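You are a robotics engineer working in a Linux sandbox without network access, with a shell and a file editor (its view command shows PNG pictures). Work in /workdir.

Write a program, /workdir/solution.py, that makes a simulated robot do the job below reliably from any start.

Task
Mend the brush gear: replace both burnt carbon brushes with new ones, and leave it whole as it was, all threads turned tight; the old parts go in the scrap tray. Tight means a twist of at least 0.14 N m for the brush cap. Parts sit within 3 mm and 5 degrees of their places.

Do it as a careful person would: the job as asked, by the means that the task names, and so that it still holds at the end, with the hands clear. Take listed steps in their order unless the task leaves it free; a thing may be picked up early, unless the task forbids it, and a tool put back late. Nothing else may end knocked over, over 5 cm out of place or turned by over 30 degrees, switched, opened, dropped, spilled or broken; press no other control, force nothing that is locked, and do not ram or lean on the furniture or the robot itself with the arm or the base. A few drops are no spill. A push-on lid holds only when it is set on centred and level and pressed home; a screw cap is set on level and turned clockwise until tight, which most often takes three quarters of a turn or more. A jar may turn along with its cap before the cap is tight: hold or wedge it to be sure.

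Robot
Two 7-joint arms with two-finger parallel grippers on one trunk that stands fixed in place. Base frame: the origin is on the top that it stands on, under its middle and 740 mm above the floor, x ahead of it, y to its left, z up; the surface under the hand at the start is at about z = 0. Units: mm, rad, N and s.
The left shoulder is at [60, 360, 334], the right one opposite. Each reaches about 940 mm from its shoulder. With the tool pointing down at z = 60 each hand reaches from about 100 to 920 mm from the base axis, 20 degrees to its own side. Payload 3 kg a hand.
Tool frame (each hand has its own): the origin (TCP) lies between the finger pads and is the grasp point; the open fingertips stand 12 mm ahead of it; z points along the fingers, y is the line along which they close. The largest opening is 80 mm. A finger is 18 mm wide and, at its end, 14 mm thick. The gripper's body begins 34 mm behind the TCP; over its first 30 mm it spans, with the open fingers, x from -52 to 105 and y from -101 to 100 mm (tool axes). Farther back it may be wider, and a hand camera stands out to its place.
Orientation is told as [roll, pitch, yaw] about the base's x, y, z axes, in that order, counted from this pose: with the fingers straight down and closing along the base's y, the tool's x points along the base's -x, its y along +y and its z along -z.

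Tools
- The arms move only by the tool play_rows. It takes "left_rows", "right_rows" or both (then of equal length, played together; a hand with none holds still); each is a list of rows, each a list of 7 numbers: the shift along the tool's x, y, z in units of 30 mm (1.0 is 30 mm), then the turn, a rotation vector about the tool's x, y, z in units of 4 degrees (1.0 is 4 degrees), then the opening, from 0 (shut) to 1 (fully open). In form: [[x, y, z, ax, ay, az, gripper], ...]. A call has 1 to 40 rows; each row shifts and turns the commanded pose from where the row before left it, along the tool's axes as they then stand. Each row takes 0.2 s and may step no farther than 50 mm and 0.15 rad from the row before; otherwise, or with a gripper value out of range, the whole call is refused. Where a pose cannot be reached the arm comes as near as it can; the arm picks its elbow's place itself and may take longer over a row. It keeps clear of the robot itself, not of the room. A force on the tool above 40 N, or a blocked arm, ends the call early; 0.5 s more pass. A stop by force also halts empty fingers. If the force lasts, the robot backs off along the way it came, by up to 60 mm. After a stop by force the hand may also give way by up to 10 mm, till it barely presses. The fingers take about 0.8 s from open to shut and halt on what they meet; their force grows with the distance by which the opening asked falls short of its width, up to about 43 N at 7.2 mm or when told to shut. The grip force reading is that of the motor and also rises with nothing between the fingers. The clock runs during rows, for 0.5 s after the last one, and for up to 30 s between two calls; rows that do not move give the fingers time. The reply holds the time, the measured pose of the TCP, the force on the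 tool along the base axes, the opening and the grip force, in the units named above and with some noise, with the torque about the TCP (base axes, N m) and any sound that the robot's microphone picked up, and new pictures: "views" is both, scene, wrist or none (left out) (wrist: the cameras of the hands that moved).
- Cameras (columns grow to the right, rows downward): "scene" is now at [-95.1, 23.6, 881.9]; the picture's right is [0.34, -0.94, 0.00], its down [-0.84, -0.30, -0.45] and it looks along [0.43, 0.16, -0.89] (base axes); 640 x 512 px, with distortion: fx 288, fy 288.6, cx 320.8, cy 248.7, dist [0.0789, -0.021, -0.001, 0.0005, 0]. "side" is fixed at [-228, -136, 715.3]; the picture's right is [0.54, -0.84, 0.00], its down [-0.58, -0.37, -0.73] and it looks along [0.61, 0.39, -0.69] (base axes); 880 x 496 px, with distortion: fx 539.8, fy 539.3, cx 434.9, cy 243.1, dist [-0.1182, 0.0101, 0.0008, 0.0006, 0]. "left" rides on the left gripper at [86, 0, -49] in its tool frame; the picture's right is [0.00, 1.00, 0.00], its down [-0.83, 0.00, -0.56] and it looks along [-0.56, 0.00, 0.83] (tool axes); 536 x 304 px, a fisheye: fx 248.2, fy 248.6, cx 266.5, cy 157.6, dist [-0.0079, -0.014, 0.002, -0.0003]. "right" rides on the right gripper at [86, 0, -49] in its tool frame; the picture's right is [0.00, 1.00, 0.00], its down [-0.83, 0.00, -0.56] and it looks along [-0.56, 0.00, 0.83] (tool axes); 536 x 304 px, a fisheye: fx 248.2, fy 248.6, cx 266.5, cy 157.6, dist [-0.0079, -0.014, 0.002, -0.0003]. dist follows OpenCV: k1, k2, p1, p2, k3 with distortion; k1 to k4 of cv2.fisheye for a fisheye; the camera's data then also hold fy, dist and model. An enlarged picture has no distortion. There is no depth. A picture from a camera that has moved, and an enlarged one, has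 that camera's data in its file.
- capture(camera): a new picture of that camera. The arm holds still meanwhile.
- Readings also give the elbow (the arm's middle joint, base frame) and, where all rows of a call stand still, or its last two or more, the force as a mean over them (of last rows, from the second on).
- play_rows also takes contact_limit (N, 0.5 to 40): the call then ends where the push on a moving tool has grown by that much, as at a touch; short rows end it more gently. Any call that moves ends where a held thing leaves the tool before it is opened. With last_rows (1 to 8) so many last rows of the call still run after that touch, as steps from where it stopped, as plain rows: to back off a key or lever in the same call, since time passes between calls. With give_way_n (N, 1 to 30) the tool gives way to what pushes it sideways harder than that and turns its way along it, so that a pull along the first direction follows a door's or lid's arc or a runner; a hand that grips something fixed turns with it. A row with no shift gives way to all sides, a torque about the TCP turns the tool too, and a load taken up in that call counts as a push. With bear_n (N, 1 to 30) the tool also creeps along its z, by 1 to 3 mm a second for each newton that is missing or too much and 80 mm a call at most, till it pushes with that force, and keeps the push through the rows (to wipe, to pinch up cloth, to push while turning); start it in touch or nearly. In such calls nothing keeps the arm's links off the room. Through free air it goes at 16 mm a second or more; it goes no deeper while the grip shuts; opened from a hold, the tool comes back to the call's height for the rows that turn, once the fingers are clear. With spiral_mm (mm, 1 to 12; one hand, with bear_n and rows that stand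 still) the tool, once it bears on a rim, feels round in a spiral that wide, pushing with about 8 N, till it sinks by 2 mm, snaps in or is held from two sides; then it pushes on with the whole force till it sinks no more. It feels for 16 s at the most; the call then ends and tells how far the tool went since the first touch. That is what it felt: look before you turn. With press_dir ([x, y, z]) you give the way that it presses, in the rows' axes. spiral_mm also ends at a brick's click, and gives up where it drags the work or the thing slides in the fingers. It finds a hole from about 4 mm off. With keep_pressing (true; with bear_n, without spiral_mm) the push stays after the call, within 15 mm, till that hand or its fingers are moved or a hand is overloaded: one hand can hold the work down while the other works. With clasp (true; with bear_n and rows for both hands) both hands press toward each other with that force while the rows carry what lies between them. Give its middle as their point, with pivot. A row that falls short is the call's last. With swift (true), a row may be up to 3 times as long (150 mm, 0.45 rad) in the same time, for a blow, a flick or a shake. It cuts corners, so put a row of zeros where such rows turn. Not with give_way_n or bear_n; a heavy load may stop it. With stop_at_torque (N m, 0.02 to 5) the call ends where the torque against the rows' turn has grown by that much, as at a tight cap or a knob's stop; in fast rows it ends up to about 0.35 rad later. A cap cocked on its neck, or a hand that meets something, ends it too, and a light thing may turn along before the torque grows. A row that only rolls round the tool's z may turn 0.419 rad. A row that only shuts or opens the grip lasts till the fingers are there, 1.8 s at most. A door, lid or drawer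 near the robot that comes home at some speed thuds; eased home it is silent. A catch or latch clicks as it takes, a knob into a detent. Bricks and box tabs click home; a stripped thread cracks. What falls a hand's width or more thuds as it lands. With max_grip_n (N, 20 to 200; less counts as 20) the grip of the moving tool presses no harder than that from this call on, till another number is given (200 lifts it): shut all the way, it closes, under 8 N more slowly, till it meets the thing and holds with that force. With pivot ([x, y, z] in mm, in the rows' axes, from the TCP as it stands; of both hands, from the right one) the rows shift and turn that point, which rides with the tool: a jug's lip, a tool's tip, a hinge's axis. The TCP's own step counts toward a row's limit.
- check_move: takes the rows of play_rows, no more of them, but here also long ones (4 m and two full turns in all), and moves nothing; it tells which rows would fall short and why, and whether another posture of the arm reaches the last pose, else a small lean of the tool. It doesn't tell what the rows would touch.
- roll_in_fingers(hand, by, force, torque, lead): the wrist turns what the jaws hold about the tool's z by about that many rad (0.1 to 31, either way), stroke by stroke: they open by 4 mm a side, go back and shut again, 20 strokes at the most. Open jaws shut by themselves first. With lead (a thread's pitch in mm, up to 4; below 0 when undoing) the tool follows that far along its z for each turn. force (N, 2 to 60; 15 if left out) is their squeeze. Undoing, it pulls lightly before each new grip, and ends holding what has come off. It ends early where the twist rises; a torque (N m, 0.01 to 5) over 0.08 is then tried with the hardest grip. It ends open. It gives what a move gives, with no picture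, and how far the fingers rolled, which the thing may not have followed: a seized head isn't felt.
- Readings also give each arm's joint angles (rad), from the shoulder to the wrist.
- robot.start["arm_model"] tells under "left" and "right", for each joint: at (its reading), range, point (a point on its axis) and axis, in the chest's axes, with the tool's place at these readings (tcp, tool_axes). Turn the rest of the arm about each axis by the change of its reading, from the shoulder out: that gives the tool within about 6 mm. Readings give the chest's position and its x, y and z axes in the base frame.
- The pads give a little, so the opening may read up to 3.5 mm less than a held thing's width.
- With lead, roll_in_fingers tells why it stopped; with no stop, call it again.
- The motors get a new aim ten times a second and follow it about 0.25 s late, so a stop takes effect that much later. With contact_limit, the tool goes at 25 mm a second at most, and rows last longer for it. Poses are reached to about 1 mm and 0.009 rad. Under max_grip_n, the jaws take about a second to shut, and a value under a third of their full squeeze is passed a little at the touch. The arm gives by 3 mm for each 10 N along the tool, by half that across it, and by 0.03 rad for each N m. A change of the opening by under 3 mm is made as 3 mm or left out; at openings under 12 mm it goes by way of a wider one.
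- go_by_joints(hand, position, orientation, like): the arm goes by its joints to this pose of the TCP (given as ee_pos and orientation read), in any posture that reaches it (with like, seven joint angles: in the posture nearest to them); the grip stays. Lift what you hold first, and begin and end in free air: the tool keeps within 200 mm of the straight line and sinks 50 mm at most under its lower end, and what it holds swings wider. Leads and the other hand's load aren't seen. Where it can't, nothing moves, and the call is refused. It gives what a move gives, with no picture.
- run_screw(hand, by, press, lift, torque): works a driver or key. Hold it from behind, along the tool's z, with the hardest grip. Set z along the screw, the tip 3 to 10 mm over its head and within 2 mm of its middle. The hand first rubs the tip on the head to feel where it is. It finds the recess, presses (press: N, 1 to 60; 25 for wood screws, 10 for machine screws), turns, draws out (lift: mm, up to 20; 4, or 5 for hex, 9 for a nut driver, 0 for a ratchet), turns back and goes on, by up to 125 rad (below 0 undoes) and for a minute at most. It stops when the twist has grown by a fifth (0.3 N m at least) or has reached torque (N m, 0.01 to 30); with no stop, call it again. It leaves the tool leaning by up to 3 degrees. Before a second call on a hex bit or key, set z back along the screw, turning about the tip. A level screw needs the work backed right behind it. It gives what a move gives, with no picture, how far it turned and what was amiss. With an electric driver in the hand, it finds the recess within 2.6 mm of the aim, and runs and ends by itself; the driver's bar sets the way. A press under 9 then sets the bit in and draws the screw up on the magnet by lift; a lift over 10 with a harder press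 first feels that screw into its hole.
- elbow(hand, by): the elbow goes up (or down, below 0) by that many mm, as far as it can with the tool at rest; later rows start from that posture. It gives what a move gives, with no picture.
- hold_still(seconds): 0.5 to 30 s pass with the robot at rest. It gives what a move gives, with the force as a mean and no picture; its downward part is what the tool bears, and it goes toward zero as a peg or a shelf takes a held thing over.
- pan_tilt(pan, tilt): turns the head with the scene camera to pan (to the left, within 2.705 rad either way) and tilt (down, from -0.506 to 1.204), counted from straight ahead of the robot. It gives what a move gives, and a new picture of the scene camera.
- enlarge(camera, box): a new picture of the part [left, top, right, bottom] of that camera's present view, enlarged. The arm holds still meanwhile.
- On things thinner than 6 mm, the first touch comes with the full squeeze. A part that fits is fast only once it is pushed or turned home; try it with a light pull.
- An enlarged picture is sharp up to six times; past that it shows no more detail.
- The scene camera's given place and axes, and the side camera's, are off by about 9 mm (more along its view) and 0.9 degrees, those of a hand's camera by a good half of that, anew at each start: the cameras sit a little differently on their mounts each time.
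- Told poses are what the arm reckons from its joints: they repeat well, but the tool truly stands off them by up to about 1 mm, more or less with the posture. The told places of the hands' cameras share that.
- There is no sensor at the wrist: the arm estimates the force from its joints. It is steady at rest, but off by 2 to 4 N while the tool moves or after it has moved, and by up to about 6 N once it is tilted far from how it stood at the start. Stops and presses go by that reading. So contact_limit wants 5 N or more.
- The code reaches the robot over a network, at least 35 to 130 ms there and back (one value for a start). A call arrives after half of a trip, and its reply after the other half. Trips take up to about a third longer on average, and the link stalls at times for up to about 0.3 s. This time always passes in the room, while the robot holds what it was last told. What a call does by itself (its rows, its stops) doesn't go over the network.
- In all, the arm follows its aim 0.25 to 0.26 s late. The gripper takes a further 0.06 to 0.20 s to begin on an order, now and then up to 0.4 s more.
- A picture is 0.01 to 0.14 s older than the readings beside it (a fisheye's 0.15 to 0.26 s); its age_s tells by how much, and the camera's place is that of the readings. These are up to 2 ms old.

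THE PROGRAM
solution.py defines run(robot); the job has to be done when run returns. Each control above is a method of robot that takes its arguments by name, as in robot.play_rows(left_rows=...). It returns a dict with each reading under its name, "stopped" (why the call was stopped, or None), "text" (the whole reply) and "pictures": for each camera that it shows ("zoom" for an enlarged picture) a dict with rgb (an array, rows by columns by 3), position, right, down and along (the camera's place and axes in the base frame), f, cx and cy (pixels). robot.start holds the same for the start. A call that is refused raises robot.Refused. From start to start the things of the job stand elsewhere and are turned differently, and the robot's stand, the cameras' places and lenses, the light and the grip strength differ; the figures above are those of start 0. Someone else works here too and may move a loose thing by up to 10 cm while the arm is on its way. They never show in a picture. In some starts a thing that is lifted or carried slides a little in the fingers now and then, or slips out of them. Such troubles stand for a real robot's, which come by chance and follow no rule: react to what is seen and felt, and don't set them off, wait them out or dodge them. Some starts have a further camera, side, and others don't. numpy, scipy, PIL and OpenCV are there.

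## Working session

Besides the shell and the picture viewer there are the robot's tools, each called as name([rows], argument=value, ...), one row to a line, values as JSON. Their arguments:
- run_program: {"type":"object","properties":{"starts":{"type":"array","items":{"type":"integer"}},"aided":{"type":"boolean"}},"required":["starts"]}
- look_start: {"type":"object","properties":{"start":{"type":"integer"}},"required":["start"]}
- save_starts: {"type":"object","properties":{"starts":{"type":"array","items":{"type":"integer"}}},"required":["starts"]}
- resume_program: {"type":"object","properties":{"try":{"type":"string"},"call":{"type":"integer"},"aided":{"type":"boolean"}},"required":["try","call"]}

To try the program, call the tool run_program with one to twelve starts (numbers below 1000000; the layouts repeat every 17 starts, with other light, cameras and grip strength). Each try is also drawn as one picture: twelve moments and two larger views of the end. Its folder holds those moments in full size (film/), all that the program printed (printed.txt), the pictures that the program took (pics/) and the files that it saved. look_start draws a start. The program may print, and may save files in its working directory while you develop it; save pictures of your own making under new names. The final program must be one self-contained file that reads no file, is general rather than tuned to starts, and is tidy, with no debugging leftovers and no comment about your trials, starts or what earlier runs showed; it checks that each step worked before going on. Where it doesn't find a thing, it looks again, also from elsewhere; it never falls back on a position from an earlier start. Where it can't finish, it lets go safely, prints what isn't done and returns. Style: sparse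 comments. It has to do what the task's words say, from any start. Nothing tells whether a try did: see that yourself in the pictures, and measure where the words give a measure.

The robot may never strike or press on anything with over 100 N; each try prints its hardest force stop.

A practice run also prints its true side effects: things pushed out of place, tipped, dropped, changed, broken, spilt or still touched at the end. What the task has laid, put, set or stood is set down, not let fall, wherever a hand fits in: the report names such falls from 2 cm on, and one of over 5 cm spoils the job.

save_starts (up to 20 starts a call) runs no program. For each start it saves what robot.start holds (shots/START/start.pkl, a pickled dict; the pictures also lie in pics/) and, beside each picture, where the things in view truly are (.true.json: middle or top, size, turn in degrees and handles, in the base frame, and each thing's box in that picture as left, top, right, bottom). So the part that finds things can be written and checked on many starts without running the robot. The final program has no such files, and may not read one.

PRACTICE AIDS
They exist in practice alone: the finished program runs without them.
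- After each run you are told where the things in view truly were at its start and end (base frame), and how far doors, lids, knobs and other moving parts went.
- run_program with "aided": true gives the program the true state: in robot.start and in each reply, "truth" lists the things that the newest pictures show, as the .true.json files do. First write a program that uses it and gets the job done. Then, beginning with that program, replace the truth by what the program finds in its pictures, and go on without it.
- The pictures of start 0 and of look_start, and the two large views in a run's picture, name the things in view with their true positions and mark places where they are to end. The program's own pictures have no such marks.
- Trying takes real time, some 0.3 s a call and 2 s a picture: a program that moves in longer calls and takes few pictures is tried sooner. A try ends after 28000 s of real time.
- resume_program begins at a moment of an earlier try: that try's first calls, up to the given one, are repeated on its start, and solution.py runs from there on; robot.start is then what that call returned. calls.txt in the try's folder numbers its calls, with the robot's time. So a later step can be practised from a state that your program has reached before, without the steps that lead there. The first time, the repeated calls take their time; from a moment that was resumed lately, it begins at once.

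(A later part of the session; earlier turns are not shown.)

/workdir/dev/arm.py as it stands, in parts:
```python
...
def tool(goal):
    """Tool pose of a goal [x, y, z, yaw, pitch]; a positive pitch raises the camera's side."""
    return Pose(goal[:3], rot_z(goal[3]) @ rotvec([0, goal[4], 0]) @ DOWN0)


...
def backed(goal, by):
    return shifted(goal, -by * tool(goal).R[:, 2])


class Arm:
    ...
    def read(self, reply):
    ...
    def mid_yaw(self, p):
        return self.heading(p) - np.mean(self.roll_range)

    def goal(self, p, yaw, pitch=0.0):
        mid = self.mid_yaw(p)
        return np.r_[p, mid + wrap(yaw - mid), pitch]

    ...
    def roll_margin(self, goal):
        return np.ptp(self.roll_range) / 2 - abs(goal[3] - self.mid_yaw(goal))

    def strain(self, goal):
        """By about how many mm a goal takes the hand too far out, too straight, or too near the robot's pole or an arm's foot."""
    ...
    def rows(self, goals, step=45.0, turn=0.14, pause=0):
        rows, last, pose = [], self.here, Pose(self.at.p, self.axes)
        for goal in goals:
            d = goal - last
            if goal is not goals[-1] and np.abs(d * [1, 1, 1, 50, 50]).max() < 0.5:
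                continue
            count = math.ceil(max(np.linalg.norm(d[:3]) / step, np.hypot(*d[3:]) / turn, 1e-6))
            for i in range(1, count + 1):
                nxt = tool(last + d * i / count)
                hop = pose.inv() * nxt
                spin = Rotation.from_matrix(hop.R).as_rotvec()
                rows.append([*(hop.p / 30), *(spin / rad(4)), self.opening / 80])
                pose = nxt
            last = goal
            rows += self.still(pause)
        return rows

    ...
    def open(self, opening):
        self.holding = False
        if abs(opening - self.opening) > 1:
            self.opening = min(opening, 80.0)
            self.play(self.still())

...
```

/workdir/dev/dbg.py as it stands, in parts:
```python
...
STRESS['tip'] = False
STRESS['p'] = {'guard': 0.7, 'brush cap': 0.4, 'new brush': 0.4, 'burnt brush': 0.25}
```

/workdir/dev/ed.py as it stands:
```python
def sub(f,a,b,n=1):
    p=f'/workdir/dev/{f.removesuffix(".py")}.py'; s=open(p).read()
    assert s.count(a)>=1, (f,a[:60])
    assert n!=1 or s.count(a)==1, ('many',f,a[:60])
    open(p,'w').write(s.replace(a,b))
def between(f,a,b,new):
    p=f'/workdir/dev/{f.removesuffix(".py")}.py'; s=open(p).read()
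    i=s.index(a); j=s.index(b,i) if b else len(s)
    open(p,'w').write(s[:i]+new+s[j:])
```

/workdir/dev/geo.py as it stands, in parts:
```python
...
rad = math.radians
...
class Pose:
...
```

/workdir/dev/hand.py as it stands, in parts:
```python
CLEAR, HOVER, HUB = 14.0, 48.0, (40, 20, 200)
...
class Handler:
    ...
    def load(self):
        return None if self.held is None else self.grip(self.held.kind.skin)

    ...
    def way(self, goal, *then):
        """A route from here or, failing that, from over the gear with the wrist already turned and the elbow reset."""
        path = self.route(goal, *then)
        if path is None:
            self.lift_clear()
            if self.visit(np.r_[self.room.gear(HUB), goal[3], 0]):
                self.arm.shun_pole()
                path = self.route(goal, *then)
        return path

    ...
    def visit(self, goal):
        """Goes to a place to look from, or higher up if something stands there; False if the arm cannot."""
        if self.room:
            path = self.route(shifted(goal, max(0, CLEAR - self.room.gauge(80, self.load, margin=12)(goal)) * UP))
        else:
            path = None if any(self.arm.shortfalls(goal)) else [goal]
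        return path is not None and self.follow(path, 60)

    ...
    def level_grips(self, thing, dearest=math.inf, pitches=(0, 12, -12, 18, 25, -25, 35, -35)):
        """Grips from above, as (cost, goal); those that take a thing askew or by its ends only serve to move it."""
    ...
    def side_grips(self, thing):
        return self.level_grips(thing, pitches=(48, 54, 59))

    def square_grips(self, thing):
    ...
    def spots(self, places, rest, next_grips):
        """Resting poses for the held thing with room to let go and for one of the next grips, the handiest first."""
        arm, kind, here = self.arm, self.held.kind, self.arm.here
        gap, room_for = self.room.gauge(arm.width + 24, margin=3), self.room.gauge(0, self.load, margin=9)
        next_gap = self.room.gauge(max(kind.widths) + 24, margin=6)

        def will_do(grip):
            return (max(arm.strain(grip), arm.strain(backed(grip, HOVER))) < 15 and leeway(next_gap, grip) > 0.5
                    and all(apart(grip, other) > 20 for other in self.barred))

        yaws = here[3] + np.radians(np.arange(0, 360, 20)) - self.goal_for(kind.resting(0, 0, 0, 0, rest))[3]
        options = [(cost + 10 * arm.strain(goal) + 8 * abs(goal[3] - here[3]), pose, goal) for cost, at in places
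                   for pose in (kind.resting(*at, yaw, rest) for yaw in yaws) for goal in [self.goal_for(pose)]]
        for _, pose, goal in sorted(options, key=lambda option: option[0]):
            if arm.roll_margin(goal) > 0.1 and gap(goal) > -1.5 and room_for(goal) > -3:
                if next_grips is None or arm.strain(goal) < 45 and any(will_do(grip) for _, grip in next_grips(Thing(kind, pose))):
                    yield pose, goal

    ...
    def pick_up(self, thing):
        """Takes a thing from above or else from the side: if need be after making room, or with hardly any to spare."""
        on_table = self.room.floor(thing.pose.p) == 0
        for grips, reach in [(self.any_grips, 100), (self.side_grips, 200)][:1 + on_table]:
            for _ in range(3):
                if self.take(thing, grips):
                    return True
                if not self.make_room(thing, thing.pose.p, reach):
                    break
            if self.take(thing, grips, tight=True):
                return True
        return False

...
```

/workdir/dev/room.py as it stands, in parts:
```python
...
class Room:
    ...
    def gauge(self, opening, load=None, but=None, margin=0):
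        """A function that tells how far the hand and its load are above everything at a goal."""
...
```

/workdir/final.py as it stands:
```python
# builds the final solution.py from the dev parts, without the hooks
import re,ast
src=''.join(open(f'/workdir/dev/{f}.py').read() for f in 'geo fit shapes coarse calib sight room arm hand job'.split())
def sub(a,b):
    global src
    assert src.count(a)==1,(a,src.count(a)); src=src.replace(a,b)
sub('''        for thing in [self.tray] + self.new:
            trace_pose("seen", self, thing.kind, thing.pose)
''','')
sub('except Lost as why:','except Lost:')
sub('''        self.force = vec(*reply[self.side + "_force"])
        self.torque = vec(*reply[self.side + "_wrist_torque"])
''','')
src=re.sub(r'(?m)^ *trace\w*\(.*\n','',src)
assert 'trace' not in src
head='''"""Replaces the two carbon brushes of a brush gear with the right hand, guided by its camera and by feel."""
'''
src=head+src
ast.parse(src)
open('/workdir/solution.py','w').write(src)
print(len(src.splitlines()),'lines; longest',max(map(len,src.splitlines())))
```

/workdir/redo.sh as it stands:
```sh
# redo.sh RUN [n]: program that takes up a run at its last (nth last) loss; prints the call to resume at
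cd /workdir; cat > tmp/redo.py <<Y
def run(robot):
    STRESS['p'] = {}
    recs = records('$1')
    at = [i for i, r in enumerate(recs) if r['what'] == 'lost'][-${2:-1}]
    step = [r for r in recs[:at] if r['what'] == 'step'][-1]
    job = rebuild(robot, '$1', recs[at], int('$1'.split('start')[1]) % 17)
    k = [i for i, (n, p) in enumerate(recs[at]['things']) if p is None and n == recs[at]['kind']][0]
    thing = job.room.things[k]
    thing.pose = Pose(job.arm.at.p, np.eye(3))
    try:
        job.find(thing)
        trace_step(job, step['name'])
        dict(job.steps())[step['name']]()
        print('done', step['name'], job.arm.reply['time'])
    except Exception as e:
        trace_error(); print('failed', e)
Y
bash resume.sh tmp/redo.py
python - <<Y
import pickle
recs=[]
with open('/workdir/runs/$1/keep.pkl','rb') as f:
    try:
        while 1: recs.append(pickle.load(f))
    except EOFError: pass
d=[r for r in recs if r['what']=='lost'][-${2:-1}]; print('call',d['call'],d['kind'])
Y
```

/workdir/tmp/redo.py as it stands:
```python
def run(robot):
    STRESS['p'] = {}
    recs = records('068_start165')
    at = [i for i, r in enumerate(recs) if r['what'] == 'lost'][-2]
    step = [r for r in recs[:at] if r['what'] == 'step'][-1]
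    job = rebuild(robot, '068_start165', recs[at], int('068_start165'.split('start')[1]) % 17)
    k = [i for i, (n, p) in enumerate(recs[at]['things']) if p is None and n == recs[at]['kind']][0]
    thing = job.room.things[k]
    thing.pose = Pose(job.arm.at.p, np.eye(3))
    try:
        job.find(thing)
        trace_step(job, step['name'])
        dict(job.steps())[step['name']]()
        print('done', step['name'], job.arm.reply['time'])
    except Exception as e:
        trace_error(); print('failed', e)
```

```bash
cd /workdir; cat > tmp/st.py <<'E'
import pickle
src=''.join(open(f'/workdir/dev/{f}.py').read() for f in 'geo fit shapes coarse calib sight room arm'.split())
exec(src)
class R: pass
for lay,gs in ((174%17,[(170.9,332.7,24.8,5.9,59)]),(188%17,[(20,239,25,292.6,59),(36,200,85,292.6,59)]),(190%17,[(232,36,200,292.6,0),(232,36,200,276,0),(232,36,200,248,0),(108,45,44,293,0),(108,45,44,23,0)])):
    r=R(); r.start=pickle.load(open(f'/workdir/shots/{lay}/start.pkl','rb'))
    a=Arm(r,'right')
    for g in gs:
        g=np.r_[g[:3],np.radians(g[3:])]
        print(lay,g.round(1),'strain',round(a.strain(g)),round(a.strain(backed(g,48))),'roll margin',round(a.roll_margin(g),2), a.roll_range, a.shoulder)
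E
python tmp/st.py
```

```text
4 [1.709e+02 3.327e+02 2.480e+01 1.000e-01 1.000e+00] strain 31 68 roll margin 0.77 [-3.64774, 2.07694] [  60. -360.]
1 [ 20.  239.   25.    5.1   1. ] strain 127 120 roll margin 0.18 [-3.64774, 2.07694] [  60. -360.]
1 [ 36.  200.   85.    5.1   1. ] strain 119 110 roll margin 0.15 [-3.64774, 2.07694] [  60. -360.]
3 [232.   36.  200.    5.1   0. ] strain 80 80 roll margin -0.3 [-3.64774, 2.07694] [  60. -360.]
3 [232.   36.  200.    4.8   0. ] strain 51 51 roll margin -0.01 [-3.64774, 2.07694] [  60. -360.]
3 [232.   36.  200.    4.3   0. ] strain 2 2 roll margin 0.48 [-3.64774, 2.07694] [  60. -360.]
3 [108.   45.   44.    5.1   0. ] strain 51 51 roll margin -0.01 [-3.64774, 2.07694] [  60. -360.]
3 [108.   45.   44.    0.4   0. ] strain 38 38 roll margin 1.03 [-3.64774, 2.07694] [  60. -360.]
```

```bash
cd /workdir/dev; python - <<'E'
from ed import *
sub('hand','''        return self.level_grips(thing, pitches=(48, 54, 59))
''','''        return [(cost, goal) for cost, goal in self.level_grips(thing, pitches=(48, 54, 59)) if self.arm.strain(goal) < 55]
''')
sub('hand','(self.side_grips, 200)','(self.side_grips, 170)')
sub('hand','''            if self.visit(np.r_[self.room.gear(HUB), goal[3], 0]):
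''','''            hub = np.r_[self.room.gear(HUB), goal[3], 0]
            hub[3] -= max(0, 0.45 - self.arm.roll_margin(hub)) * np.sign(hub[3] - self.arm.mid_yaw(hub))
            if self.visit(hub):
''')
sub('hand','self.room.gauge(arm.width + 24, margin=3)','self.room.gauge(arm.width + 19, margin=3)')
sub('arm','''        rows, last, pose = [], self.here, Pose(self.at.p, self.axes)
''','''        rows, last, pose = [], self.here, Pose(self.at.p, self.axes)
        # A hand that has been pushed askew is first set straight.
        lean = Rotation.from_matrix(pose.R.T @ tool(last).R)
        if lean.magnitude() > 0.04:
            count = math.ceil(lean.magnitude() / turn)
            rows, pose = [[0, 0, 0, *(lean.as_rotvec() / count / rad(4)), self.opening / 80]] * count, tool(last)
''')
sub('dbg',"STRESS['p'] = {'guard': 0.7, 'brush cap': 0.4, 'new brush': 0.4, 'burnt brush': 0.25}","STRESS['p'] = {}")
E
cd ..; bash redo.sh 080_start187
```

```text
call 181 burnt brush
```

resume_program(try="080_start187", call=181)

```text
start 187: the program ran to its end; ended at 322 s after 25 calls; force stops 0; side effects: br burnt1 was dropped, not set down; picture: runs/081_start187/film.png
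truly, at the start (base frame, mm): new carbon brush middle [179.0, 134.0, 23.0], turned -106.0 degrees; new carbon brush middle [239.0, 246.0, 23.0], turned 113.0 degrees; brush guard middle [290.0, 64.0, 104.0], turned -135.0 degrees; scrap top [456.0, 192.0, 4.0], turned 151.0 degrees; leaflet middle [568.0, -24.0, 133.0], turned -127.0 degrees; yellow coil middle [523.0, 460.0, 12.0], turned -116.0 degrees; blue coil middle [590.0, 392.0, 12.0], turned -139.0 degrees; blue coil middle [590.0, 534.0, 12.0], turned -150.0 degrees; red coil middle [654.0, 463.0, 12.0], turned -155.0 degrees; hand nut middle [633.0, 315.0, 8.0], turned -135.0 degrees; scrap tray middle [456.0, 192.0, 15.0], turned 151.0 degrees; connection board middle [721.0, 368.0, 9.0], turned -135.0 degrees
truly, at the end (base frame, mm): new carbon brush middle [179.0, 134.0, 23.0], turned -106.0 degrees; new carbon brush middle [239.0, 246.0, 23.0], turned 113.0 degrees; brush cap middle [214.0, 184.0, 14.0], turned 74.0 degrees; brush cap middle [304.0, 327.0, 14.0], turned 133.0 degrees; brush guard middle [284.0, -105.0, 30.0], turned -135.0 degrees; burnt carbon brush middle [479.0, 179.0, 27.0], turned -135.0 degrees; burnt carbon brush middle [486.0, 209.0, 24.0], turned -120.0 degrees; scrap top [456.0, 192.0, 4.0], turned 151.0 degrees; scrap tray middle [456.0, 192.0, 15.0], turned 151.0 degrees; leaflet middle [568.0, -24.0, 133.0], turned -127.0 degrees; hand nut middle [633.0, 315.0, 8.0], turned -135.0 degrees; blue coil middle [590.0, 392.0, 12.0], turned -139.0 degrees; yellow coil middle [523.0, 460.0, 12.0], turned -116.0 degrees; connection board middle [721.0, 368.0, 9.0], turned -135.0 degrees; red coil middle [654.0, 463.0, 12.0], turned -155.0 degrees; blue coil middle [590.0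, 534.0, 12.0], turned -150.0 degrees
lost burnt brush [455.5 192.3 149.9] yaw0.0 z[  0.   0. 100.] 280.7
found burnt brush [487.7 222.4  10. ] yaw-36.7 z[60. 80.  0.] 322.0
failed the hand cannot get at a burnt brush
```

```bash
cd /workdir; grep -v "^  t\|short" runs/081_start187/log.txt | cut -c1-220 | head -40; grep -v "^  t\|short" runs/080_start187/log.txt | cut -c1-220 | tail -42 | head -22
```

```text
LOST burnt brush [455.5 192.3 149.9] yaw0.0 z[  0.   0. 100.]  
NOTE on seat 0.0009061547698988305 0
    seed burnt brush 0@496,220:0.30>0.10
    seed burnt brush 1@490,208:0.67>0.24
    seed burnt brush 1@348,82:0.38>0.16
    seed burnt brush 1@330,100:0.32>0.15
    seed burnt brush 1@580,382:0.28>0.25
    seed burnt brush 1@504,220:0.27>0.31
    seed burnt brush 2@490,208:0.57>0.26
    seed burnt brush 2@352,85:0.44>0.22
    seed burnt brush 2@336,100:0.44>0.20
    seed burnt brush 2@490,226:0.29>0.26
    seed burnt brush 2@472,205:0.29>0.24
    seed burnt brush 3@486,208:0.69>0.30
    seed burnt brush 3@498,223:0.36>0.28
    seed burnt brush 3@340,73:0.30>0.13
    seed burnt brush 3@336,91:0.27>0.14
    seed burnt brush 3@316,55:0.25>0.14
    seed burnt brush 4@486,208:0.69>0.27
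    seed burnt brush 4@498,223:0.36>0.28
    seed burnt brush 4@340,73:0.30>0.12
    seed burnt brush 4@336,91:0.27>0.13
    seed burnt brush 4@316,55:0.25>0.12
GLANCE 22 burnt brush [499.5 211.1   6. ] yaw34.4 z[82. 57.  0.] -> [487.7 222.4  10. ] yaw143.3 z[60. 80.  0.] 0.28 
FOUND burnt brush [487.7 222.4  10. ] yaw-36.7 z[60. 80.  0.]  
NOTE review scrap tray [455.2 192.8   0. ] 0.8171790066275957
STEP scrapping burnt brush 2 322.0 call 22
NOTE grips 0
NOTE grips 0
Traceback (most recent call last):
  File "solution.py", line 1991, in run
    dict(job.steps())[step['name']]()
    ~~~~~~~~~~~~~~~~~~~~~~~~~~~~~~~^^
  File "solution.py", line 1808, in scrap
    self.insist(brush, attempt)
    ~~~~~~~~~~~^^^^^^^^^^^^^^^^
  File "solution.py", line 1621, in insist
    return action()
  File "solution.py", line 1800, in attempt
    raise Trouble("the hand cannot get at a burnt brush")
GLANCE 203 burnt brush [493.4 211.8  15.5] yaw-62.7 z[89. 46.  0.] -> [486.7 219.1  14. ] yaw141.9 z[62. 79.  0.] 0.28 
FOUND burnt brush [486.7 219.1  14. ] yaw-38.1 z[62. 79.  0.]  
```

View /workdir/runs/081_start187/film.png

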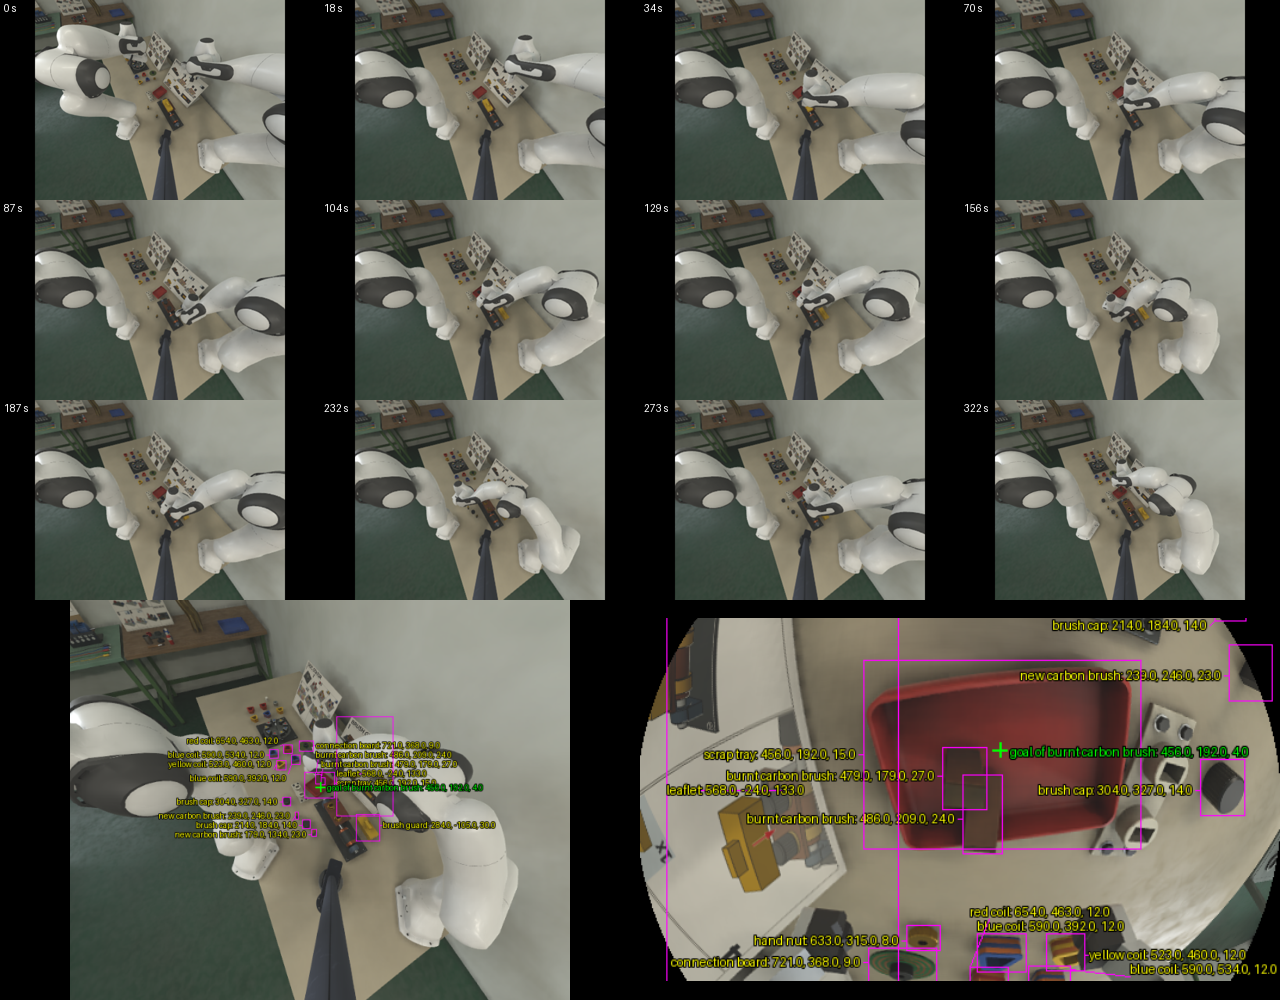

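```bash
cd /workdir; bash redo.sh 080_start190
```

```text
call 276 new brush
```

resume_program(try="080_start190", call=276)

```text
start 190: the program ran to its end; ended at 507 s after 93 calls; force stops 0; side effects: none; picture: runs/082_start190/film.png
truly, at the start (base frame, mm): new carbon brush middle [94.0, 56.0, 23.0], turned -133.0 degrees; new carbon brush middle [189.0, 81.0, 23.0], turned 163.0 degrees; brush guard middle [219.0, -7.0, 104.0], turned -135.0 degrees; scrap top [369.0, 123.0, 4.0], turned 135.0 degrees; leaflet middle [510.0, -24.0, 133.0], turned -135.0 degrees; blue coil middle [520.0, 322.0, 12.0], turned -139.0 degrees; hand nut middle [562.0, 244.0, 8.0], turned -135.0 degrees; yellow coil middle [453.0, 389.0, 12.0], turned -116.0 degrees; red coil middle [583.0, 392.0, 12.0], turned -155.0 degrees; scrap tray middle [369.0, 123.0, 15.0], turned 135.0 degrees; connection board middle [651.0, 297.0, 9.0], turned -135.0 degrees; blue coil middle [520.0, 463.0, 12.0], turned -150.0 degrees
truly, at the end (base frame, mm): new carbon brush middle [194.0, -32.0, 81.0], turned 45.0 degrees; new carbon brush middle [244.0, 18.0, 81.0], turned -135.0 degrees; brush cap middle [146.0, 516.0, 14.0], turned -144.0 degrees; brush cap middle [429.0, 220.0, 14.0], turned -154.0 degrees; brush guard middle [178.0, 148.0, 30.0], turned -155.0 degrees; burnt carbon brush middle [390.0, 104.0, 27.0], turned -135.0 degrees; burnt carbon brush middle [354.0, 142.0, 27.0], turned -135.0 degrees; scrap top [369.0, 124.0, 4.0], turned 135.0 degrees; scrap tray middle [369.0, 124.0, 15.0], turned 135.0 degrees; leaflet middle [510.0, -24.0, 133.0], turned -135.0 degrees
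lost new brush [128.8  26.2 156.1] yaw0.0 z[  0.   0. 100.] 397.3
found new brush [108.1  45.   23. ] yaw22.8 z[  0.   0. 100.] 430.3
done fitting new brush 2 506.6
```

```bash
cd /workdir; bash redo.sh 075_start174
```

```text
call 91 brush cap
```

resume_program(try="075_start174", call=91)

```text
start 174: the program ran to its end; ended at 167 s after 23 calls; force stops 0; side effects: none; picture: runs/083_start174/film.png
truly, at the start (base frame, mm): new carbon brush middle [225.0, 216.0, 23.0], turned -112.0 degrees; new carbon brush middle [255.0, 184.0, 23.0], turned 30.0 degrees; brush guard middle [325.0, 99.0, 104.0], turned -135.0 degrees; scrap top [485.0, 221.0, 4.0], turned 169.0 degrees; leaflet middle [596.0, 25.0, 133.0], turned -140.0 degrees; yellow coil middle [559.0, 495.0, 12.0], turned -116.0 degrees; scrap tray middle [485.0, 221.0, 15.0], turned 169.0 degrees; blue coil middle [626.0, 428.0, 12.0], turned -139.0 degrees; blue coil middle [626.0, 569.0, 12.0], turned -150.0 degrees; hand nut middle [668.0, 350.0, 8.0], turned -135.0 degrees; red coil middle [689.0, 499.0, 12.0], turned -155.0 degrees; connection board middle [757.0, 403.0, 9.0], turned -135.0 degrees
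truly, at the end (base frame, mm): new carbon brush middle [225.0, 216.0, 23.0], turned -112.0 degrees; new carbon brush middle [255.0, 184.0, 23.0], turned 30.0 degrees; brush cap middle [170.0, 333.0, 14.0], turned -112.0 degrees; brush cap middle [301.0, 74.0, 94.0], turned -135.0 degrees; brush guard middle [177.0, 93.0, 30.0], turned -135.0 degrees; burnt carbon brush middle [350.0, 124.0, 81.0], turned -135.0 degrees; scrap top [485.0, 221.0, 4.0], turned 169.0 degrees; scrap tray middle [485.0, 221.0, 15.0], turned 169.0 degrees; leaflet middle [596.0, 25.0, 133.0], turned -140.0 degrees
lost brush cap [286.1 256.5 137.9] yaw0.0 z[  0.   0. 100.] 142.1
found brush cap [172.2 332.2  14. ] yaw4.7 z[  0.   0. 100.] 166.7
done unscrewing cap 1 166.7
```

```bash
cd /workdir; sed -i "s|        dict(job.steps())\[step\['name'\]\]()|        job.insist(thing, lambda: job.fetch(thing)); job.park(job.square_grips)|" tmp/redo.py; grep -n "fetch" tmp/redo.py; bash resume.sh tmp/redo.py
```

```text
13:        job.insist(thing, lambda: job.fetch(thing)); job.park(job.square_grips)
```

resume_program(try="075_start174", call=91)

```text
start 174: the program ran to its end; ended at 548 s after 487 calls; force stops 0; side effects: none; picture: runs/084_start174/film.png
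truly, at the start (base frame, mm): new carbon brush middle [225.0, 216.0, 23.0], turned -112.0 degrees; new carbon brush middle [255.0, 184.0, 23.0], turned 30.0 degrees; brush guard middle [325.0, 99.0, 104.0], turned -135.0 degrees; scrap top [485.0, 221.0, 4.0], turned 169.0 degrees; leaflet middle [596.0, 25.0, 133.0], turned -140.0 degrees; yellow coil middle [559.0, 495.0, 12.0], turned -116.0 degrees; scrap tray middle [485.0, 221.0, 15.0], turned 169.0 degrees; blue coil middle [626.0, 428.0, 12.0], turned -139.0 degrees; blue coil middle [626.0, 569.0, 12.0], turned -150.0 degrees; hand nut middle [668.0, 350.0, 8.0], turned -135.0 degrees; red coil middle [689.0, 499.0, 12.0], turned -155.0 degrees; connection board middle [757.0, 403.0, 9.0], turned -135.0 degrees
truly, at the end (base frame, mm): new carbon brush middle [225.0, 216.0, 23.0], turned -112.0 degrees; new carbon brush middle [255.0, 184.0, 23.0], turned 30.0 degrees; brush cap middle [284.0, 239.0, 14.0], turned -152.0 degrees; brush cap middle [301.0, 74.0, 94.0], turned -135.0 degrees; brush guard middle [177.0, 93.0, 30.0], turned -135.0 degrees; burnt carbon brush middle [350.0, 124.0, 81.0], turned -135.0 degrees; scrap tray middle [485.0, 221.0, 15.0], turned 169.0 degrees; leaflet middle [596.0, 25.0, 133.0], turned -140.0 degrees; yellow coil middle [559.0, 495.0, 12.0], turned -116.0 degrees; blue coil middle [626.0, 428.0, 12.0], turned -139.0 degrees; hand nut middle [668.0, 350.0, 8.0], turned -135.0 degrees
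lost brush cap [286.1 256.5 137.9] yaw0.0 z[  0.   0. 100.] 142.1
found brush cap [172.2 332.   14. ] yaw2.4 z[  0.   0. 100.] 166.3
done unscrewing cap 1 548.3
```

```bash
cd /workdir; python final.py; python dev/lint.py; cp solution.py final_v2.py; grep -n "#" solution.py | cut -c1-170; grep -n "open(\|print(\|pickle\|truth" solution.py | grep -v "arm.open\|self.open\|def open" | cut -c1-160
```

```text
1732 lines; longest 134
unused: ['run']
307:# The gear's frame lies on the table under the middle of the guard; x points away from the rotor.
612:        # What is not seen counts as tall behind the gear, where the leaflets stand, but not round the arm's own foot.
699:            # The wrist's joint faces the elbow, give or take the elbow's drift.
803:        # A hand that leans sideways in line with the forearm lets the wrist flip over.
817:        # A hand that has been pushed askew is first set straight.
1109:        # A burnt brush shows faintly in its holder: unless the fingers have just missed it there, they will feel for it.
1117:        # The last round takes no new pictures but is less particular.
1151:            # A cap is hollow: by its ends it is taken high up, at the rim.
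1223:                # Where the hand cannot rise, it leaves the way it came.
1242:        # The jaws centre and square what they shut on, unless it jams on its corners.
1264:        # What keeps sliding is fitted as it is held.
1393:            # A cap is too low for the hand to lean the whole way; it settles by itself.
1399:            # On top of an open holder, a brush lies clear of all that would be in the way of a slanted hand.
1517:        # A brush behind the gear is fitted first, while the hand has most room there.
1731:            print(f"Stopped: {why}. Not done: {', '.join(name for name, _ in steps[done:])}.")
```

run_program(starts=[192,193,194,195,196,197,198,199,200,201,202,203])

```text
start 192: the program ran to its end; ended at 520 s after 348 calls; force stops 0; side effects: none; picture: runs/085_start192/film.png
truly, at the start (base frame, mm): new carbon brush middle [252.0, 280.0, 23.0], turned 91.0 degrees; new carbon brush middle [134.0, 94.0, 23.0], turned 109.0 degrees; brush guard middle [255.0, 28.0, 104.0], turned -135.0 degrees; scrap top [418.0, 164.0, 4.0], turned -148.0 degrees; leaflet middle [523.0, -34.0, 133.0], turned -132.0 degrees; yellow coil middle [488.0, 424.0, 12.0], turned -116.0 degrees; blue coil middle [555.0, 357.0, 12.0], turned -139.0 degrees; blue coil middle [555.0, 499.0, 12.0], turned -150.0 degrees; red coil middle [619.0, 428.0, 12.0], turned -155.0 degrees; hand nut middle [598.0, 279.0, 8.0], turned -135.0 degrees; connection board middle [686.0, 332.0, 9.0], turned -135.0 degrees; scrap tray middle [418.0, 164.0, 15.0], turned -148.0 degrees
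truly, at the end (base frame, mm): new carbon brush middle [230.0, 4.0, 81.0], turned 45.0 degrees; new carbon brush middle [279.0, 53.0, 81.0], turned 45.0 degrees; brush guard middle [255.0, 28.0, 104.0], turned -134.0 degrees; burnt carbon brush middle [396.0, 150.0, 27.0], turned -135.0 degrees; burnt carbon brush middle [442.0, 177.0, 27.0], turned -135.0 degrees; scrap top [418.0, 165.0, 4.0], turned -148.0 degrees; leaflet middle [523.0, -34.0, 133.0], turned -132.0 degrees; scrap tray middle [418.0, 165.0, 15.0], turned -148.0 degrees

start 193: the program ran to its end; ended at 554 s after 367 calls; force stops 0; side effects: none; picture: runs/085_start193/film.png
truly, at the start (base frame, mm): new carbon brush middle [294.0, 317.0, 23.0], turned -151.0 degrees; new carbon brush middle [184.0, 124.0, 23.0], turned 146.0 degrees; brush guard middle [290.0, 64.0, 104.0], turned -135.0 degrees; scrap top [481.0, 197.0, 4.0], turned -124.0 degrees; leaflet middle [601.0, 29.0, 133.0], turned -143.0 degrees; yellow coil middle [523.0, 460.0, 12.0], turned -116.0 degrees; scrap tray middle [481.0, 197.0, 15.0], turned -124.0 degrees; blue coil middle [590.0, 392.0, 12.0], turned -139.0 degrees; hand nut middle [633.0, 315.0, 8.0], turned -135.0 degrees; blue coil middle [590.0, 534.0, 12.0], turned -150.0 degrees; red coil middle [654.0, 463.0, 12.0], turned -155.0 degrees
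truly, at the end (base frame, mm): new carbon brush middle [265.0, 39.0, 81.0], turned -136.0 degrees; new carbon brush middle [315.0, 88.0, 81.0], turned 45.0 degrees; brush guard middle [290.0, 64.0, 104.0], turned -135.0 degrees; burnt carbon brush middle [467.0, 176.0, 27.0], turned -135.0 degrees; burnt carbon brush middle [498.0, 218.0, 27.0], turned -135.0 degrees; scrap top [481.0, 197.0, 4.0], turned -124.0 degrees; scrap tray middle [481.0, 197.0, 15.0], turned -124.0 degrees; leaflet middle [601.0, 29.0, 133.0], turned -143.0 degrees

start 194: the program ran to its end; ended at 552 s after 356 calls; force stops 2, the hardest at 40 N; side effects: none; picture: runs/085_start194/film.png
truly, at the start (base frame, mm): new carbon brush middle [529.0, 237.0, 23.0], turned 172.0 degrees; new carbon brush middle [159.0, 182.0, 23.0], turned -9.0 degrees; brush guard middle [290.0, 64.0, 104.0], turned -135.0 degrees; scrap top [458.0, 144.0, 4.0], turned 134.0 degrees; leaflet middle [590.0, -2.0, 133.0], turned -136.0 degrees; yellow coil middle [523.0, 460.0, 12.0], turned -116.0 degrees; blue coil middle [590.0, 392.0, 12.0], turned -139.0 degrees; hand nut middle [633.0, 315.0, 8.0], turned -135.0 degrees; scrap tray middle [458.0, 144.0, 15.0], turned 134.0 degrees; blue coil middle [590.0, 534.0, 12.0], turned -150.0 degrees; red coil middle [654.0, 463.0, 12.0], turned -155.0 degrees; connection board middle [721.0, 368.0, 9.0], turned -135.0 degrees
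truly, at the end (base frame, mm): new carbon brush middle [315.0, 88.0, 81.0], turned -135.0 degrees; new carbon brush middle [266.0, 39.0, 81.0], turned 45.0 degrees; brush guard middle [290.0, 64.0, 104.0], turned -135.0 degrees; burnt carbon brush middle [478.0, 123.0, 27.0], turned -155.0 degrees; burnt carbon brush middle [442.0, 162.0, 27.0], turned -135.0 degrees; scrap top [458.0, 144.0, 4.0], turned 134.0 degrees; scrap tray middle [458.0, 144.0, 15.0], turned 134.0 degrees; leaflet middle [590.0, -2.0, 133.0], turned -136.0 degrees

start 195: the program ran to its end; ended at 565 s after 369 calls; force stops 1, the hardest at 40 N; side effects: none; picture: runs/085_start195/film.png
truly, at the start (base frame, mm): new carbon brush middle [394.0, 89.0, 31.0], turned 41.0 degrees; new carbon brush middle [156.0, 149.0, 23.0], turned 9.0 degrees; brush guard middle [290.0, 64.0, 104.0], turned -135.0 degrees; scrap top [503.0, 215.0, 4.0], turned -91.0 degrees; leaflet middle [559.0, -50.0, 133.0], turned -136.0 degrees; blue coil middle [590.0, 392.0, 12.0], turned -139.0 degrees; yellow coil middle [523.0, 460.0, 12.0], turned -116.0 degrees; hand nut middle [633.0, 315.0, 8.0], turned -135.0 degrees; red coil middle [654.0, 463.0, 12.0], turned -155.0 degrees; blue coil middle [590.0, 534.0, 12.0], turned -150.0 degrees; scrap tray middle [503.0, 215.0, 15.0], turned -91.0 degrees; connection board middle [721.0, 368.0, 9.0], turned -135.0 degrees
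truly, at the end (base frame, mm): new carbon brush middle [315.0, 88.0, 81.0], turned 46.0 degrees; new carbon brush middle [265.0, 39.0, 81.0], turned 45.0 degrees; brush guard middle [290.0, 64.0, 104.0], turned -135.0 degrees; burnt carbon brush middle [501.0, 188.0, 27.0], turned -135.0 degrees; burnt carbon brush middle [505.0, 240.0, 27.0], turned -135.0 degrees; scrap top [503.0, 215.0, 4.0], turned -91.0 degrees; leaflet middle [559.0, -50.0, 133.0], turned -136.0 degrees; scrap tray middle [503.0, 215.0, 15.0], turned -91.0 degrees

start 196: the program ran to its end; ended at 516 s after 336 calls; force stops 0; side effects: none; picture: runs/085_start196/film.png
truly, at the start (base frame, mm): new carbon brush middle [215.0, 138.0, 23.0], turned -101.0 degrees; new carbon brush middle [330.0, 239.0, 23.0], turned -20.0 degrees; brush guard middle [325.0, 99.0, 104.0], turned -135.0 degrees; scrap top [518.0, 227.0, 4.0], turned 132.0 degrees; leaflet middle [655.0, 48.0, 133.0], turned -129.0 degrees; scrap tray middle [518.0, 227.0, 15.0], turned 132.0 degrees; yellow coil middle [559.0, 495.0, 12.0], turned -116.0 degrees; blue coil middle [626.0, 428.0, 12.0], turned -139.0 degrees; hand nut middle [668.0, 350.0, 8.0], turned -135.0 degrees; blue coil middle [626.0, 569.0, 12.0], turned -150.0 degrees; red coil middle [689.0, 499.0, 12.0], turned -155.0 degrees
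truly, at the end (base frame, mm): new carbon brush middle [301.0, 74.0, 81.0], turned -135.0 degrees; new carbon brush middle [350.0, 124.0, 81.0], turned 45.0 degrees; brush guard middle [325.0, 99.0, 104.0], turned -135.0 degrees; burnt carbon brush middle [535.0, 208.0, 27.0], turned -135.0 degrees; burnt carbon brush middle [502.0, 247.0, 27.0], turned -135.0 degrees; scrap top [519.0, 228.0, 4.0], turned 132.0 degrees; scrap tray middle [519.0, 228.0, 15.0], turned 132.0 degrees; leaflet middle [655.0, 48.0, 133.0], turned -129.0 degrees

start 197: the program ran to its end; ended at 520 s after 358 calls; force stops 1, the hardest at 40 N; side effects: none; picture: runs/085_start197/film.png
truly, at the start (base frame, mm): new carbon brush middle [215.0, 248.0, 23.0], turned 82.0 degrees; new carbon brush middle [275.0, 221.0, 23.0], turned -135.0 degrees; brush guard middle [290.0, 64.0, 104.0], turned -135.0 degrees; scrap top [459.0, 222.0, 4.0], turned -135.0 degrees; leaflet middle [531.0, 22.0, 133.0], turned -136.0 degrees; yellow coil middle [523.0, 460.0, 12.0], turned -116.0 degrees; blue coil middle [590.0, 392.0, 12.0], turned -139.0 degrees; blue coil middle [590.0, 534.0, 12.0], turned -150.0 degrees; red coil middle [654.0, 463.0, 12.0], turned -155.0 degrees; hand nut middle [633.0, 315.0, 8.0], turned -135.0 degrees; scrap tray middle [459.0, 222.0, 15.0], turned -135.0 degrees; connection board middle [721.0, 368.0, 9.0], turned -135.0 degrees
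truly, at the end (base frame, mm): new carbon brush middle [265.0, 39.0, 81.0], turned 45.0 degrees; new carbon brush middle [315.0, 89.0, 81.0], turned -135.0 degrees; brush guard middle [290.0, 64.0, 104.0], turned -135.0 degrees; burnt carbon brush middle [442.0, 202.0, 27.0], turned -135.0 degrees; burnt carbon brush middle [479.0, 238.0, 27.0], turned -135.0 degrees; scrap top [459.0, 222.0, 4.0], turned -135.0 degrees; leaflet middle [531.0, 22.0, 133.0], turned -136.0 degrees; scrap tray middle [459.0, 222.0, 15.0], turned -135.0 degrees

start 198: the program ran to its end; ended at 564 s after 375 calls; force stops 2, the hardest at 40 N; side effects: none; picture: runs/085_start198/film.png
truly, at the start (base frame, mm): new carbon brush middle [232.0, 167.0, 23.0], turned 140.0 degrees; new carbon brush middle [460.0, 364.0, 23.0], turned -171.0 degrees; brush guard middle [290.0, 64.0, 104.0], turned -135.0 degrees; scrap top [492.0, 188.0, 4.0], turned -117.0 degrees; leaflet middle [561.0, -50.0, 133.0], turned -142.0 degrees; yellow coil middle [523.0, 460.0, 12.0], turned -116.0 degrees; blue coil middle [590.0, 392.0, 12.0], turned -139.0 degrees; blue coil middle [590.0, 534.0, 12.0], turned -150.0 degrees; red coil middle [654.0, 463.0, 12.0], turned -155.0 degrees; hand nut middle [633.0, 315.0, 8.0], turned -135.0 degrees; scrap tray middle [492.0, 188.0, 15.0], turned -117.0 degrees; connection board middle [721.0, 368.0, 9.0], turned -135.0 degrees
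truly, at the end (base frame, mm): new carbon brush middle [266.0, 39.0, 81.0], turned -135.0 degrees; new carbon brush middle [315.0, 89.0, 81.0], turned -135.0 degrees; brush guard middle [290.0, 64.0, 104.0], turned -135.0 degrees; burnt carbon brush middle [483.0, 165.0, 27.0], turned -135.0 degrees; burnt carbon brush middle [507.0, 211.0, 27.0], turned -135.0 degrees; scrap top [492.0, 188.0, 4.0], turned -117.0 degrees; leaflet middle [561.0, -50.0, 133.0], turned -142.0 degrees; scrap tray middle [492.0, 188.0, 15.0], turned -117.0 degrees

start 199: the program ran to its end; ended at 1107 s after 692 calls; force stops 0; side effects: none; picture: runs/085_start199/film.png
truly, at the start (base frame, mm): new carbon brush middle [296.0, 248.0, 23.0], turned 165.0 degrees; new carbon brush middle [406.0, 158.0, 6.0], turned 85.0 degrees; brush guard middle [290.0, 64.0, 104.0], turned -135.0 degrees; scrap top [484.0, 214.0, 4.0], turned -146.0 degrees; leaflet middle [561.0, -9.0, 133.0], turned -127.0 degrees; yellow coil middle [523.0, 460.0, 12.0], turned -116.0 degrees; blue coil middle [590.0, 392.0, 12.0], turned -139.0 degrees; scrap tray middle [484.0, 214.0, 15.0], turned -146.0 degrees; hand nut middle [633.0, 315.0, 8.0], turned -135.0 degrees; blue coil middle [590.0, 534.0, 12.0], turned -150.0 degrees; red coil middle [654.0, 463.0, 12.0], turned -155.0 degrees
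truly, at the end (base frame, mm): new carbon brush middle [265.0, 39.0, 81.0], turned -135.0 degrees; new carbon brush middle [314.0, 88.0, 81.0], turned -135.0 degrees; brush cap middle [315.0, 88.0, 94.0], turned -144.0 degrees; brush cap middle [265.0, 39.0, 94.0], turned 153.0 degrees; brush guard middle [164.0, 135.0, 30.0], turned 149.0 degrees; burnt carbon brush middle [462.0, 200.0, 27.0], turned -135.0 degrees; burnt carbon brush middle [507.0, 228.0, 27.0], turned -135.0 degrees; scrap top [484.0, 214.0, 4.0], turned -146.0 degrees; scrap tray middle [484.0, 214.0, 15.0], turned -146.0 degrees; leaflet middle [561.0, -9.0, 133.0], turned -127.0 degrees
Stopped: a guard keeps getting away. Not done: putting the guard back, taking the hand away.

start 200: the program ran to its end; ended at 919 s after 1145 calls; force stops 0; side effects: none; picture: runs/085_start200/film.png
truly, at the start (base frame, mm): new carbon brush middle [327.0, 311.0, 23.0], turned 62.0 degrees; new carbon brush middle [430.0, 430.0, 23.0], turned 156.0 degrees; brush guard middle [290.0, 64.0, 104.0], turned -135.0 degrees; scrap top [462.0, 209.0, 4.0], turned -146.0 degrees; leaflet middle [558.0, -40.0, 133.0], turned -144.0 degrees; yellow coil middle [523.0, 460.0, 12.0], turned -116.0 degrees; blue coil middle [590.0, 534.0, 12.0], turned -150.0 degrees; blue coil middle [590.0, 392.0, 12.0], turned -139.0 degrees; scrap tray middle [462.0, 209.0, 15.0], turned -146.0 degrees; red coil middle [654.0, 463.0, 12.0], turned -155.0 degrees; hand nut middle [633.0, 315.0, 8.0], turned -135.0 degrees
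truly, at the end (base frame, mm): new carbon brush middle [315.0, 89.0, 81.0], turned 45.0 degrees; new carbon brush middle [442.0, 456.0, 10.0], turned 155.0 degrees; brush cap middle [268.0, 255.0, 14.0], turned -135.0 degrees; brush cap middle [466.0, 95.0, 14.0], turned -146.0 degrees; brush guard middle [215.0, 165.0, 30.0], turned -95.0 degrees; burnt carbon brush middle [443.0, 194.0, 27.0], turned -135.0 degrees; burnt carbon brush middle [486.0, 223.0, 27.0], turned -135.0 degrees; scrap top [462.0, 209.0, 4.0], turned -146.0 degrees; scrap tray middle [462.0, 209.0, 15.0], turned -146.0 degrees; leaflet middle [558.0, -40.0, 133.0], turned -144.0 degrees
Stopped: the hand cannot get at a new brush. Not done: fitting new brush 2, screwing on cap 1, screwing on cap 2, putting the guard back, taking the hand away.

start 201: the program ran to its end; ended at 648 s after 432 calls; force stops 1, the hardest at 40 N; side effects: none; picture: runs/085_start201/film.png
truly, at the start (base frame, mm): new carbon brush middle [399.0, 200.0, 6.0], turned -172.0 degrees; new carbon brush middle [164.0, 131.0, 23.0], turned 95.0 degrees; brush guard middle [290.0, 64.0, 104.0], turned -135.0 degrees; scrap top [495.0, 240.0, 4.0], turned -128.0 degrees; leaflet middle [612.0, 7.0, 133.0], turned -143.0 degrees; scrap tray middle [495.0, 240.0, 15.0], turned -128.0 degrees; yellow coil middle [523.0, 460.0, 12.0], turned -116.0 degrees; blue coil middle [590.0, 392.0, 12.0], turned -139.0 degrees
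truly, at the end (base frame, mm): new carbon brush middle [314.0, 88.0, 81.0], turned 45.0 degrees; new carbon brush middle [265.0, 39.0, 81.0], turned 45.0 degrees; brush guard middle [290.0, 64.0, 104.0], turned -135.0 degrees; burnt carbon brush middle [480.0, 218.0, 27.0], turned -135.0 degrees; burnt carbon brush middle [511.0, 259.0, 27.0], turned -115.0 degrees; scrap top [495.0, 240.0, 4.0], turned -128.0 degrees; leaflet middle [612.0, 7.0, 133.0], turned -143.0 degrees; scrap tray middle [495.0, 240.0, 15.0], turned -128.0 degrees

start 202: the program ran to its end; ended at 559 s after 374 calls; force stops 0; side effects: none; picture: runs/085_start202/film.png
truly, at the start (base frame, mm): new carbon brush middle [382.0, -24.0, 23.0], turned -84.0 degrees; new carbon brush middle [241.0, 256.0, 23.0], turned 0.0 degrees; brush guard middle [290.0, 64.0, 104.0], turned -135.0 degrees; scrap top [490.0, 194.0, 4.0], turned -147.0 degrees; leaflet middle [556.0, -63.0, 133.0], turned -142.0 degrees; scrap tray middle [490.0, 194.0, 15.0], turned -147.0 degrees; yellow coil middle [523.0, 460.0, 12.0], turned -116.0 degrees; blue coil middle [590.0, 392.0, 12.0], turned -139.0 degrees; hand nut middle [633.0, 315.0, 8.0], turned -135.0 degrees
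truly, at the end (base frame, mm): new carbon brush middle [315.0, 89.0, 81.0], turned -135.0 degrees; new carbon brush middle [265.0, 39.0, 81.0], turned 46.0 degrees; brush guard middle [290.0, 64.0, 104.0], turned -135.0 degrees; burnt carbon brush middle [470.0, 180.0, 27.0], turned -135.0 degrees; burnt carbon brush middle [513.0, 210.0, 27.0], turned -135.0 degrees; scrap top [490.0, 194.0, 4.0], turned -147.0 degrees; leaflet middle [556.0, -63.0, 133.0], turned -142.0 degrees; scrap tray middle [490.0, 194.0, 15.0], turned -147.0 degrees

start 203: the program ran to its end; ended at 567 s after 376 calls; force stops 1, the hardest at 40 N; side effects: none; picture: runs/085_start203/film.png
truly, at the start (base frame, mm): new carbon brush middle [154.0, 131.0, 23.0], turned -133.0 degrees; new carbon brush middle [326.0, -24.0, 23.0], turned 0.0 degrees; brush guard middle [290.0, 64.0, 104.0], turned -135.0 degrees; scrap top [487.0, 162.0, 4.0], turned -129.0 degrees; leaflet middle [539.0, -44.0, 133.0], turned -135.0 degrees; blue coil middle [590.0, 392.0, 12.0], turned -139.0 degrees; yellow coil middle [523.0, 460.0, 12.0], turned -116.0 degrees; hand nut middle [633.0, 315.0, 8.0], turned -135.0 degrees; scrap tray middle [487.0, 162.0, 15.0], turned -129.0 degrees; red coil middle [654.0, 463.0, 12.0], turned -155.0 degrees; blue coil middle [590.0, 534.0, 12.0], turned -150.0 degrees; connection board middle [721.0, 368.0, 9.0], turned -135.0 degrees
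truly, at the end (base frame, mm): new carbon brush middle [265.0, 39.0, 81.0], turned -134.0 degrees; new carbon brush middle [314.0, 88.0, 81.0], turned 45.0 degrees; brush guard middle [290.0, 64.0, 104.0], turned -135.0 degrees; burnt carbon brush middle [472.0, 142.0, 27.0], turned -135.0 degrees; burnt carbon brush middle [507.0, 181.0, 27.0], turned -135.0 degrees; scrap top [487.0, 163.0, 4.0], turned -129.0 degrees; leaflet middle [539.0, -44.0, 133.0], turned -135.0 degrees; scrap tray middle [487.0, 163.0, 15.0], turned -129.0 degrees
```

```bash
cd /workdir; ls runs/085_start199 | head; wc -l runs/085_start199/calls.txt; tail -330 runs/085_start199/calls.txt | grep -v check_move | cut -c1-150 | head -120
```

```text
calls.txt
film
film.png
pics
printed.txt
solution.py
692 runs/085_start199/calls.txt
363 553.8 s play_rows
364 555.1 s play_rows
365 555.2 s enlarge
366 556.8 s play_rows
367 559.9 s play_rows
368 560.8 s play_rows
369 565.8 s play_rows
370 567.1 s play_rows
371 570.1 s play_rows
372 570.9 s play_rows
373 572.5 s play_rows
374 577.4 s play_rows
375 578.8 s play_rows
376 581.8 s play_rows
377 582.5 s play_rows
378 584.1 s play_rows
379 589.0 s play_rows
380 590.4 s play_rows
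381 593.4 s play_rows
382 594.2 s play_rows
383 595.7 s play_rows
384 596.6 s elbow
385 602.0 s play_rows
386 603.4 s play_rows
387 606.4 s play_rows
388 607.1 s play_rows
389 608.9 s play_rows
390 610.3 s elbow
391 611.2 s play_rows
392 612.2 s play_rows
393 612.9 s play_rows
394 613.7 s play_rows
395 615.3 s play_rows
396 616.2 s play_rows
397 617.2 s play_rows
398 618.2 s play_rows
399 618.2 s enlarge
401 621.1 s play_rows
402 622.3 s play_rows
403 622.3 s enlarge
404 624.3 s play_rows
405 626.1 s play_rows
406 627.5 s play_rows
408 628.7 s play_rows
410 630.2 s play_rows
411 631.8 s play_rows
413 633.7 s play_rows
414 634.9 s elbow
415 636.7 s play_rows
416 638.5 s play_rows
417 639.5 s elbow
418 641.1 s play_rows
419 642.1 s elbow
420 643.7 s play_rows
421 643.8 s enlarge
423 645.1 s elbow
424 646.9 s play_rows
425 648.8 s play_rows
426 649.6 s elbow
427 651.7 s play_rows
428 651.7 s enlarge
430 653.0 s elbow
431 654.8 s play_rows
432 656.4 s play_rows
433 657.9 s play_rows
434 658.8 s elbow
435 660.4 s play_rows
436 661.4 s elbow
437 663.0 s play_rows
438 663.1 s enlarge
440 676.2 s elbow
441 678.0 s play_rows
442 679.5 s play_rows
443 681.1 s play_rows
444 681.2 s enlarge
445 683.3 s play_rows
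446 685.3 s play_rows
447 686.8 s play_rows
450 690.7 s play_rows
452 692.4 s play_rows
453 694.8 s play_rows
454 696.3 s play_rows
455 698.5 s play_rows
456 700.0 s play_rows
457 703.1 s play_rows
458 704.0 s play_rows
459 705.0 s play_rows
461 707.1 s play_rows
462 708.6 s play_rows
463 710.2 s play_rows
464 710.3 s enlarge
465 711.9 s play_rows
467 713.9 s play_rows
468 715.6 s play_rows
469 717.1 s play_rows
470 717.2 s enlarge
472 719.2 s play_rows
473 720.8 s play_rows
474 722.3 s play_rows
475 722.4 s enlarge
477 724.4 s play_rows
478 726.1 s play_rows
479 727.9 s play_rows
480 729.6 s play_rows
481 731.2 s play_rows
482 731.2 s enlarge
484 756.6 s play_rows
485 758.2 s play_rows
486 759.6 s play_rows
487 759.7 s enlarge
489 762.5 s play_rows
490 764.1 s play_rows
491 765.4 s play_rows
492 765.5 s enlarge
493 767.5 s play_rows
494 769.5 s play_rows
495 770.9 s play_rows
496 772.5 s play_rows
497 773.5 s play_rows
498 774.6 s play_rows
```

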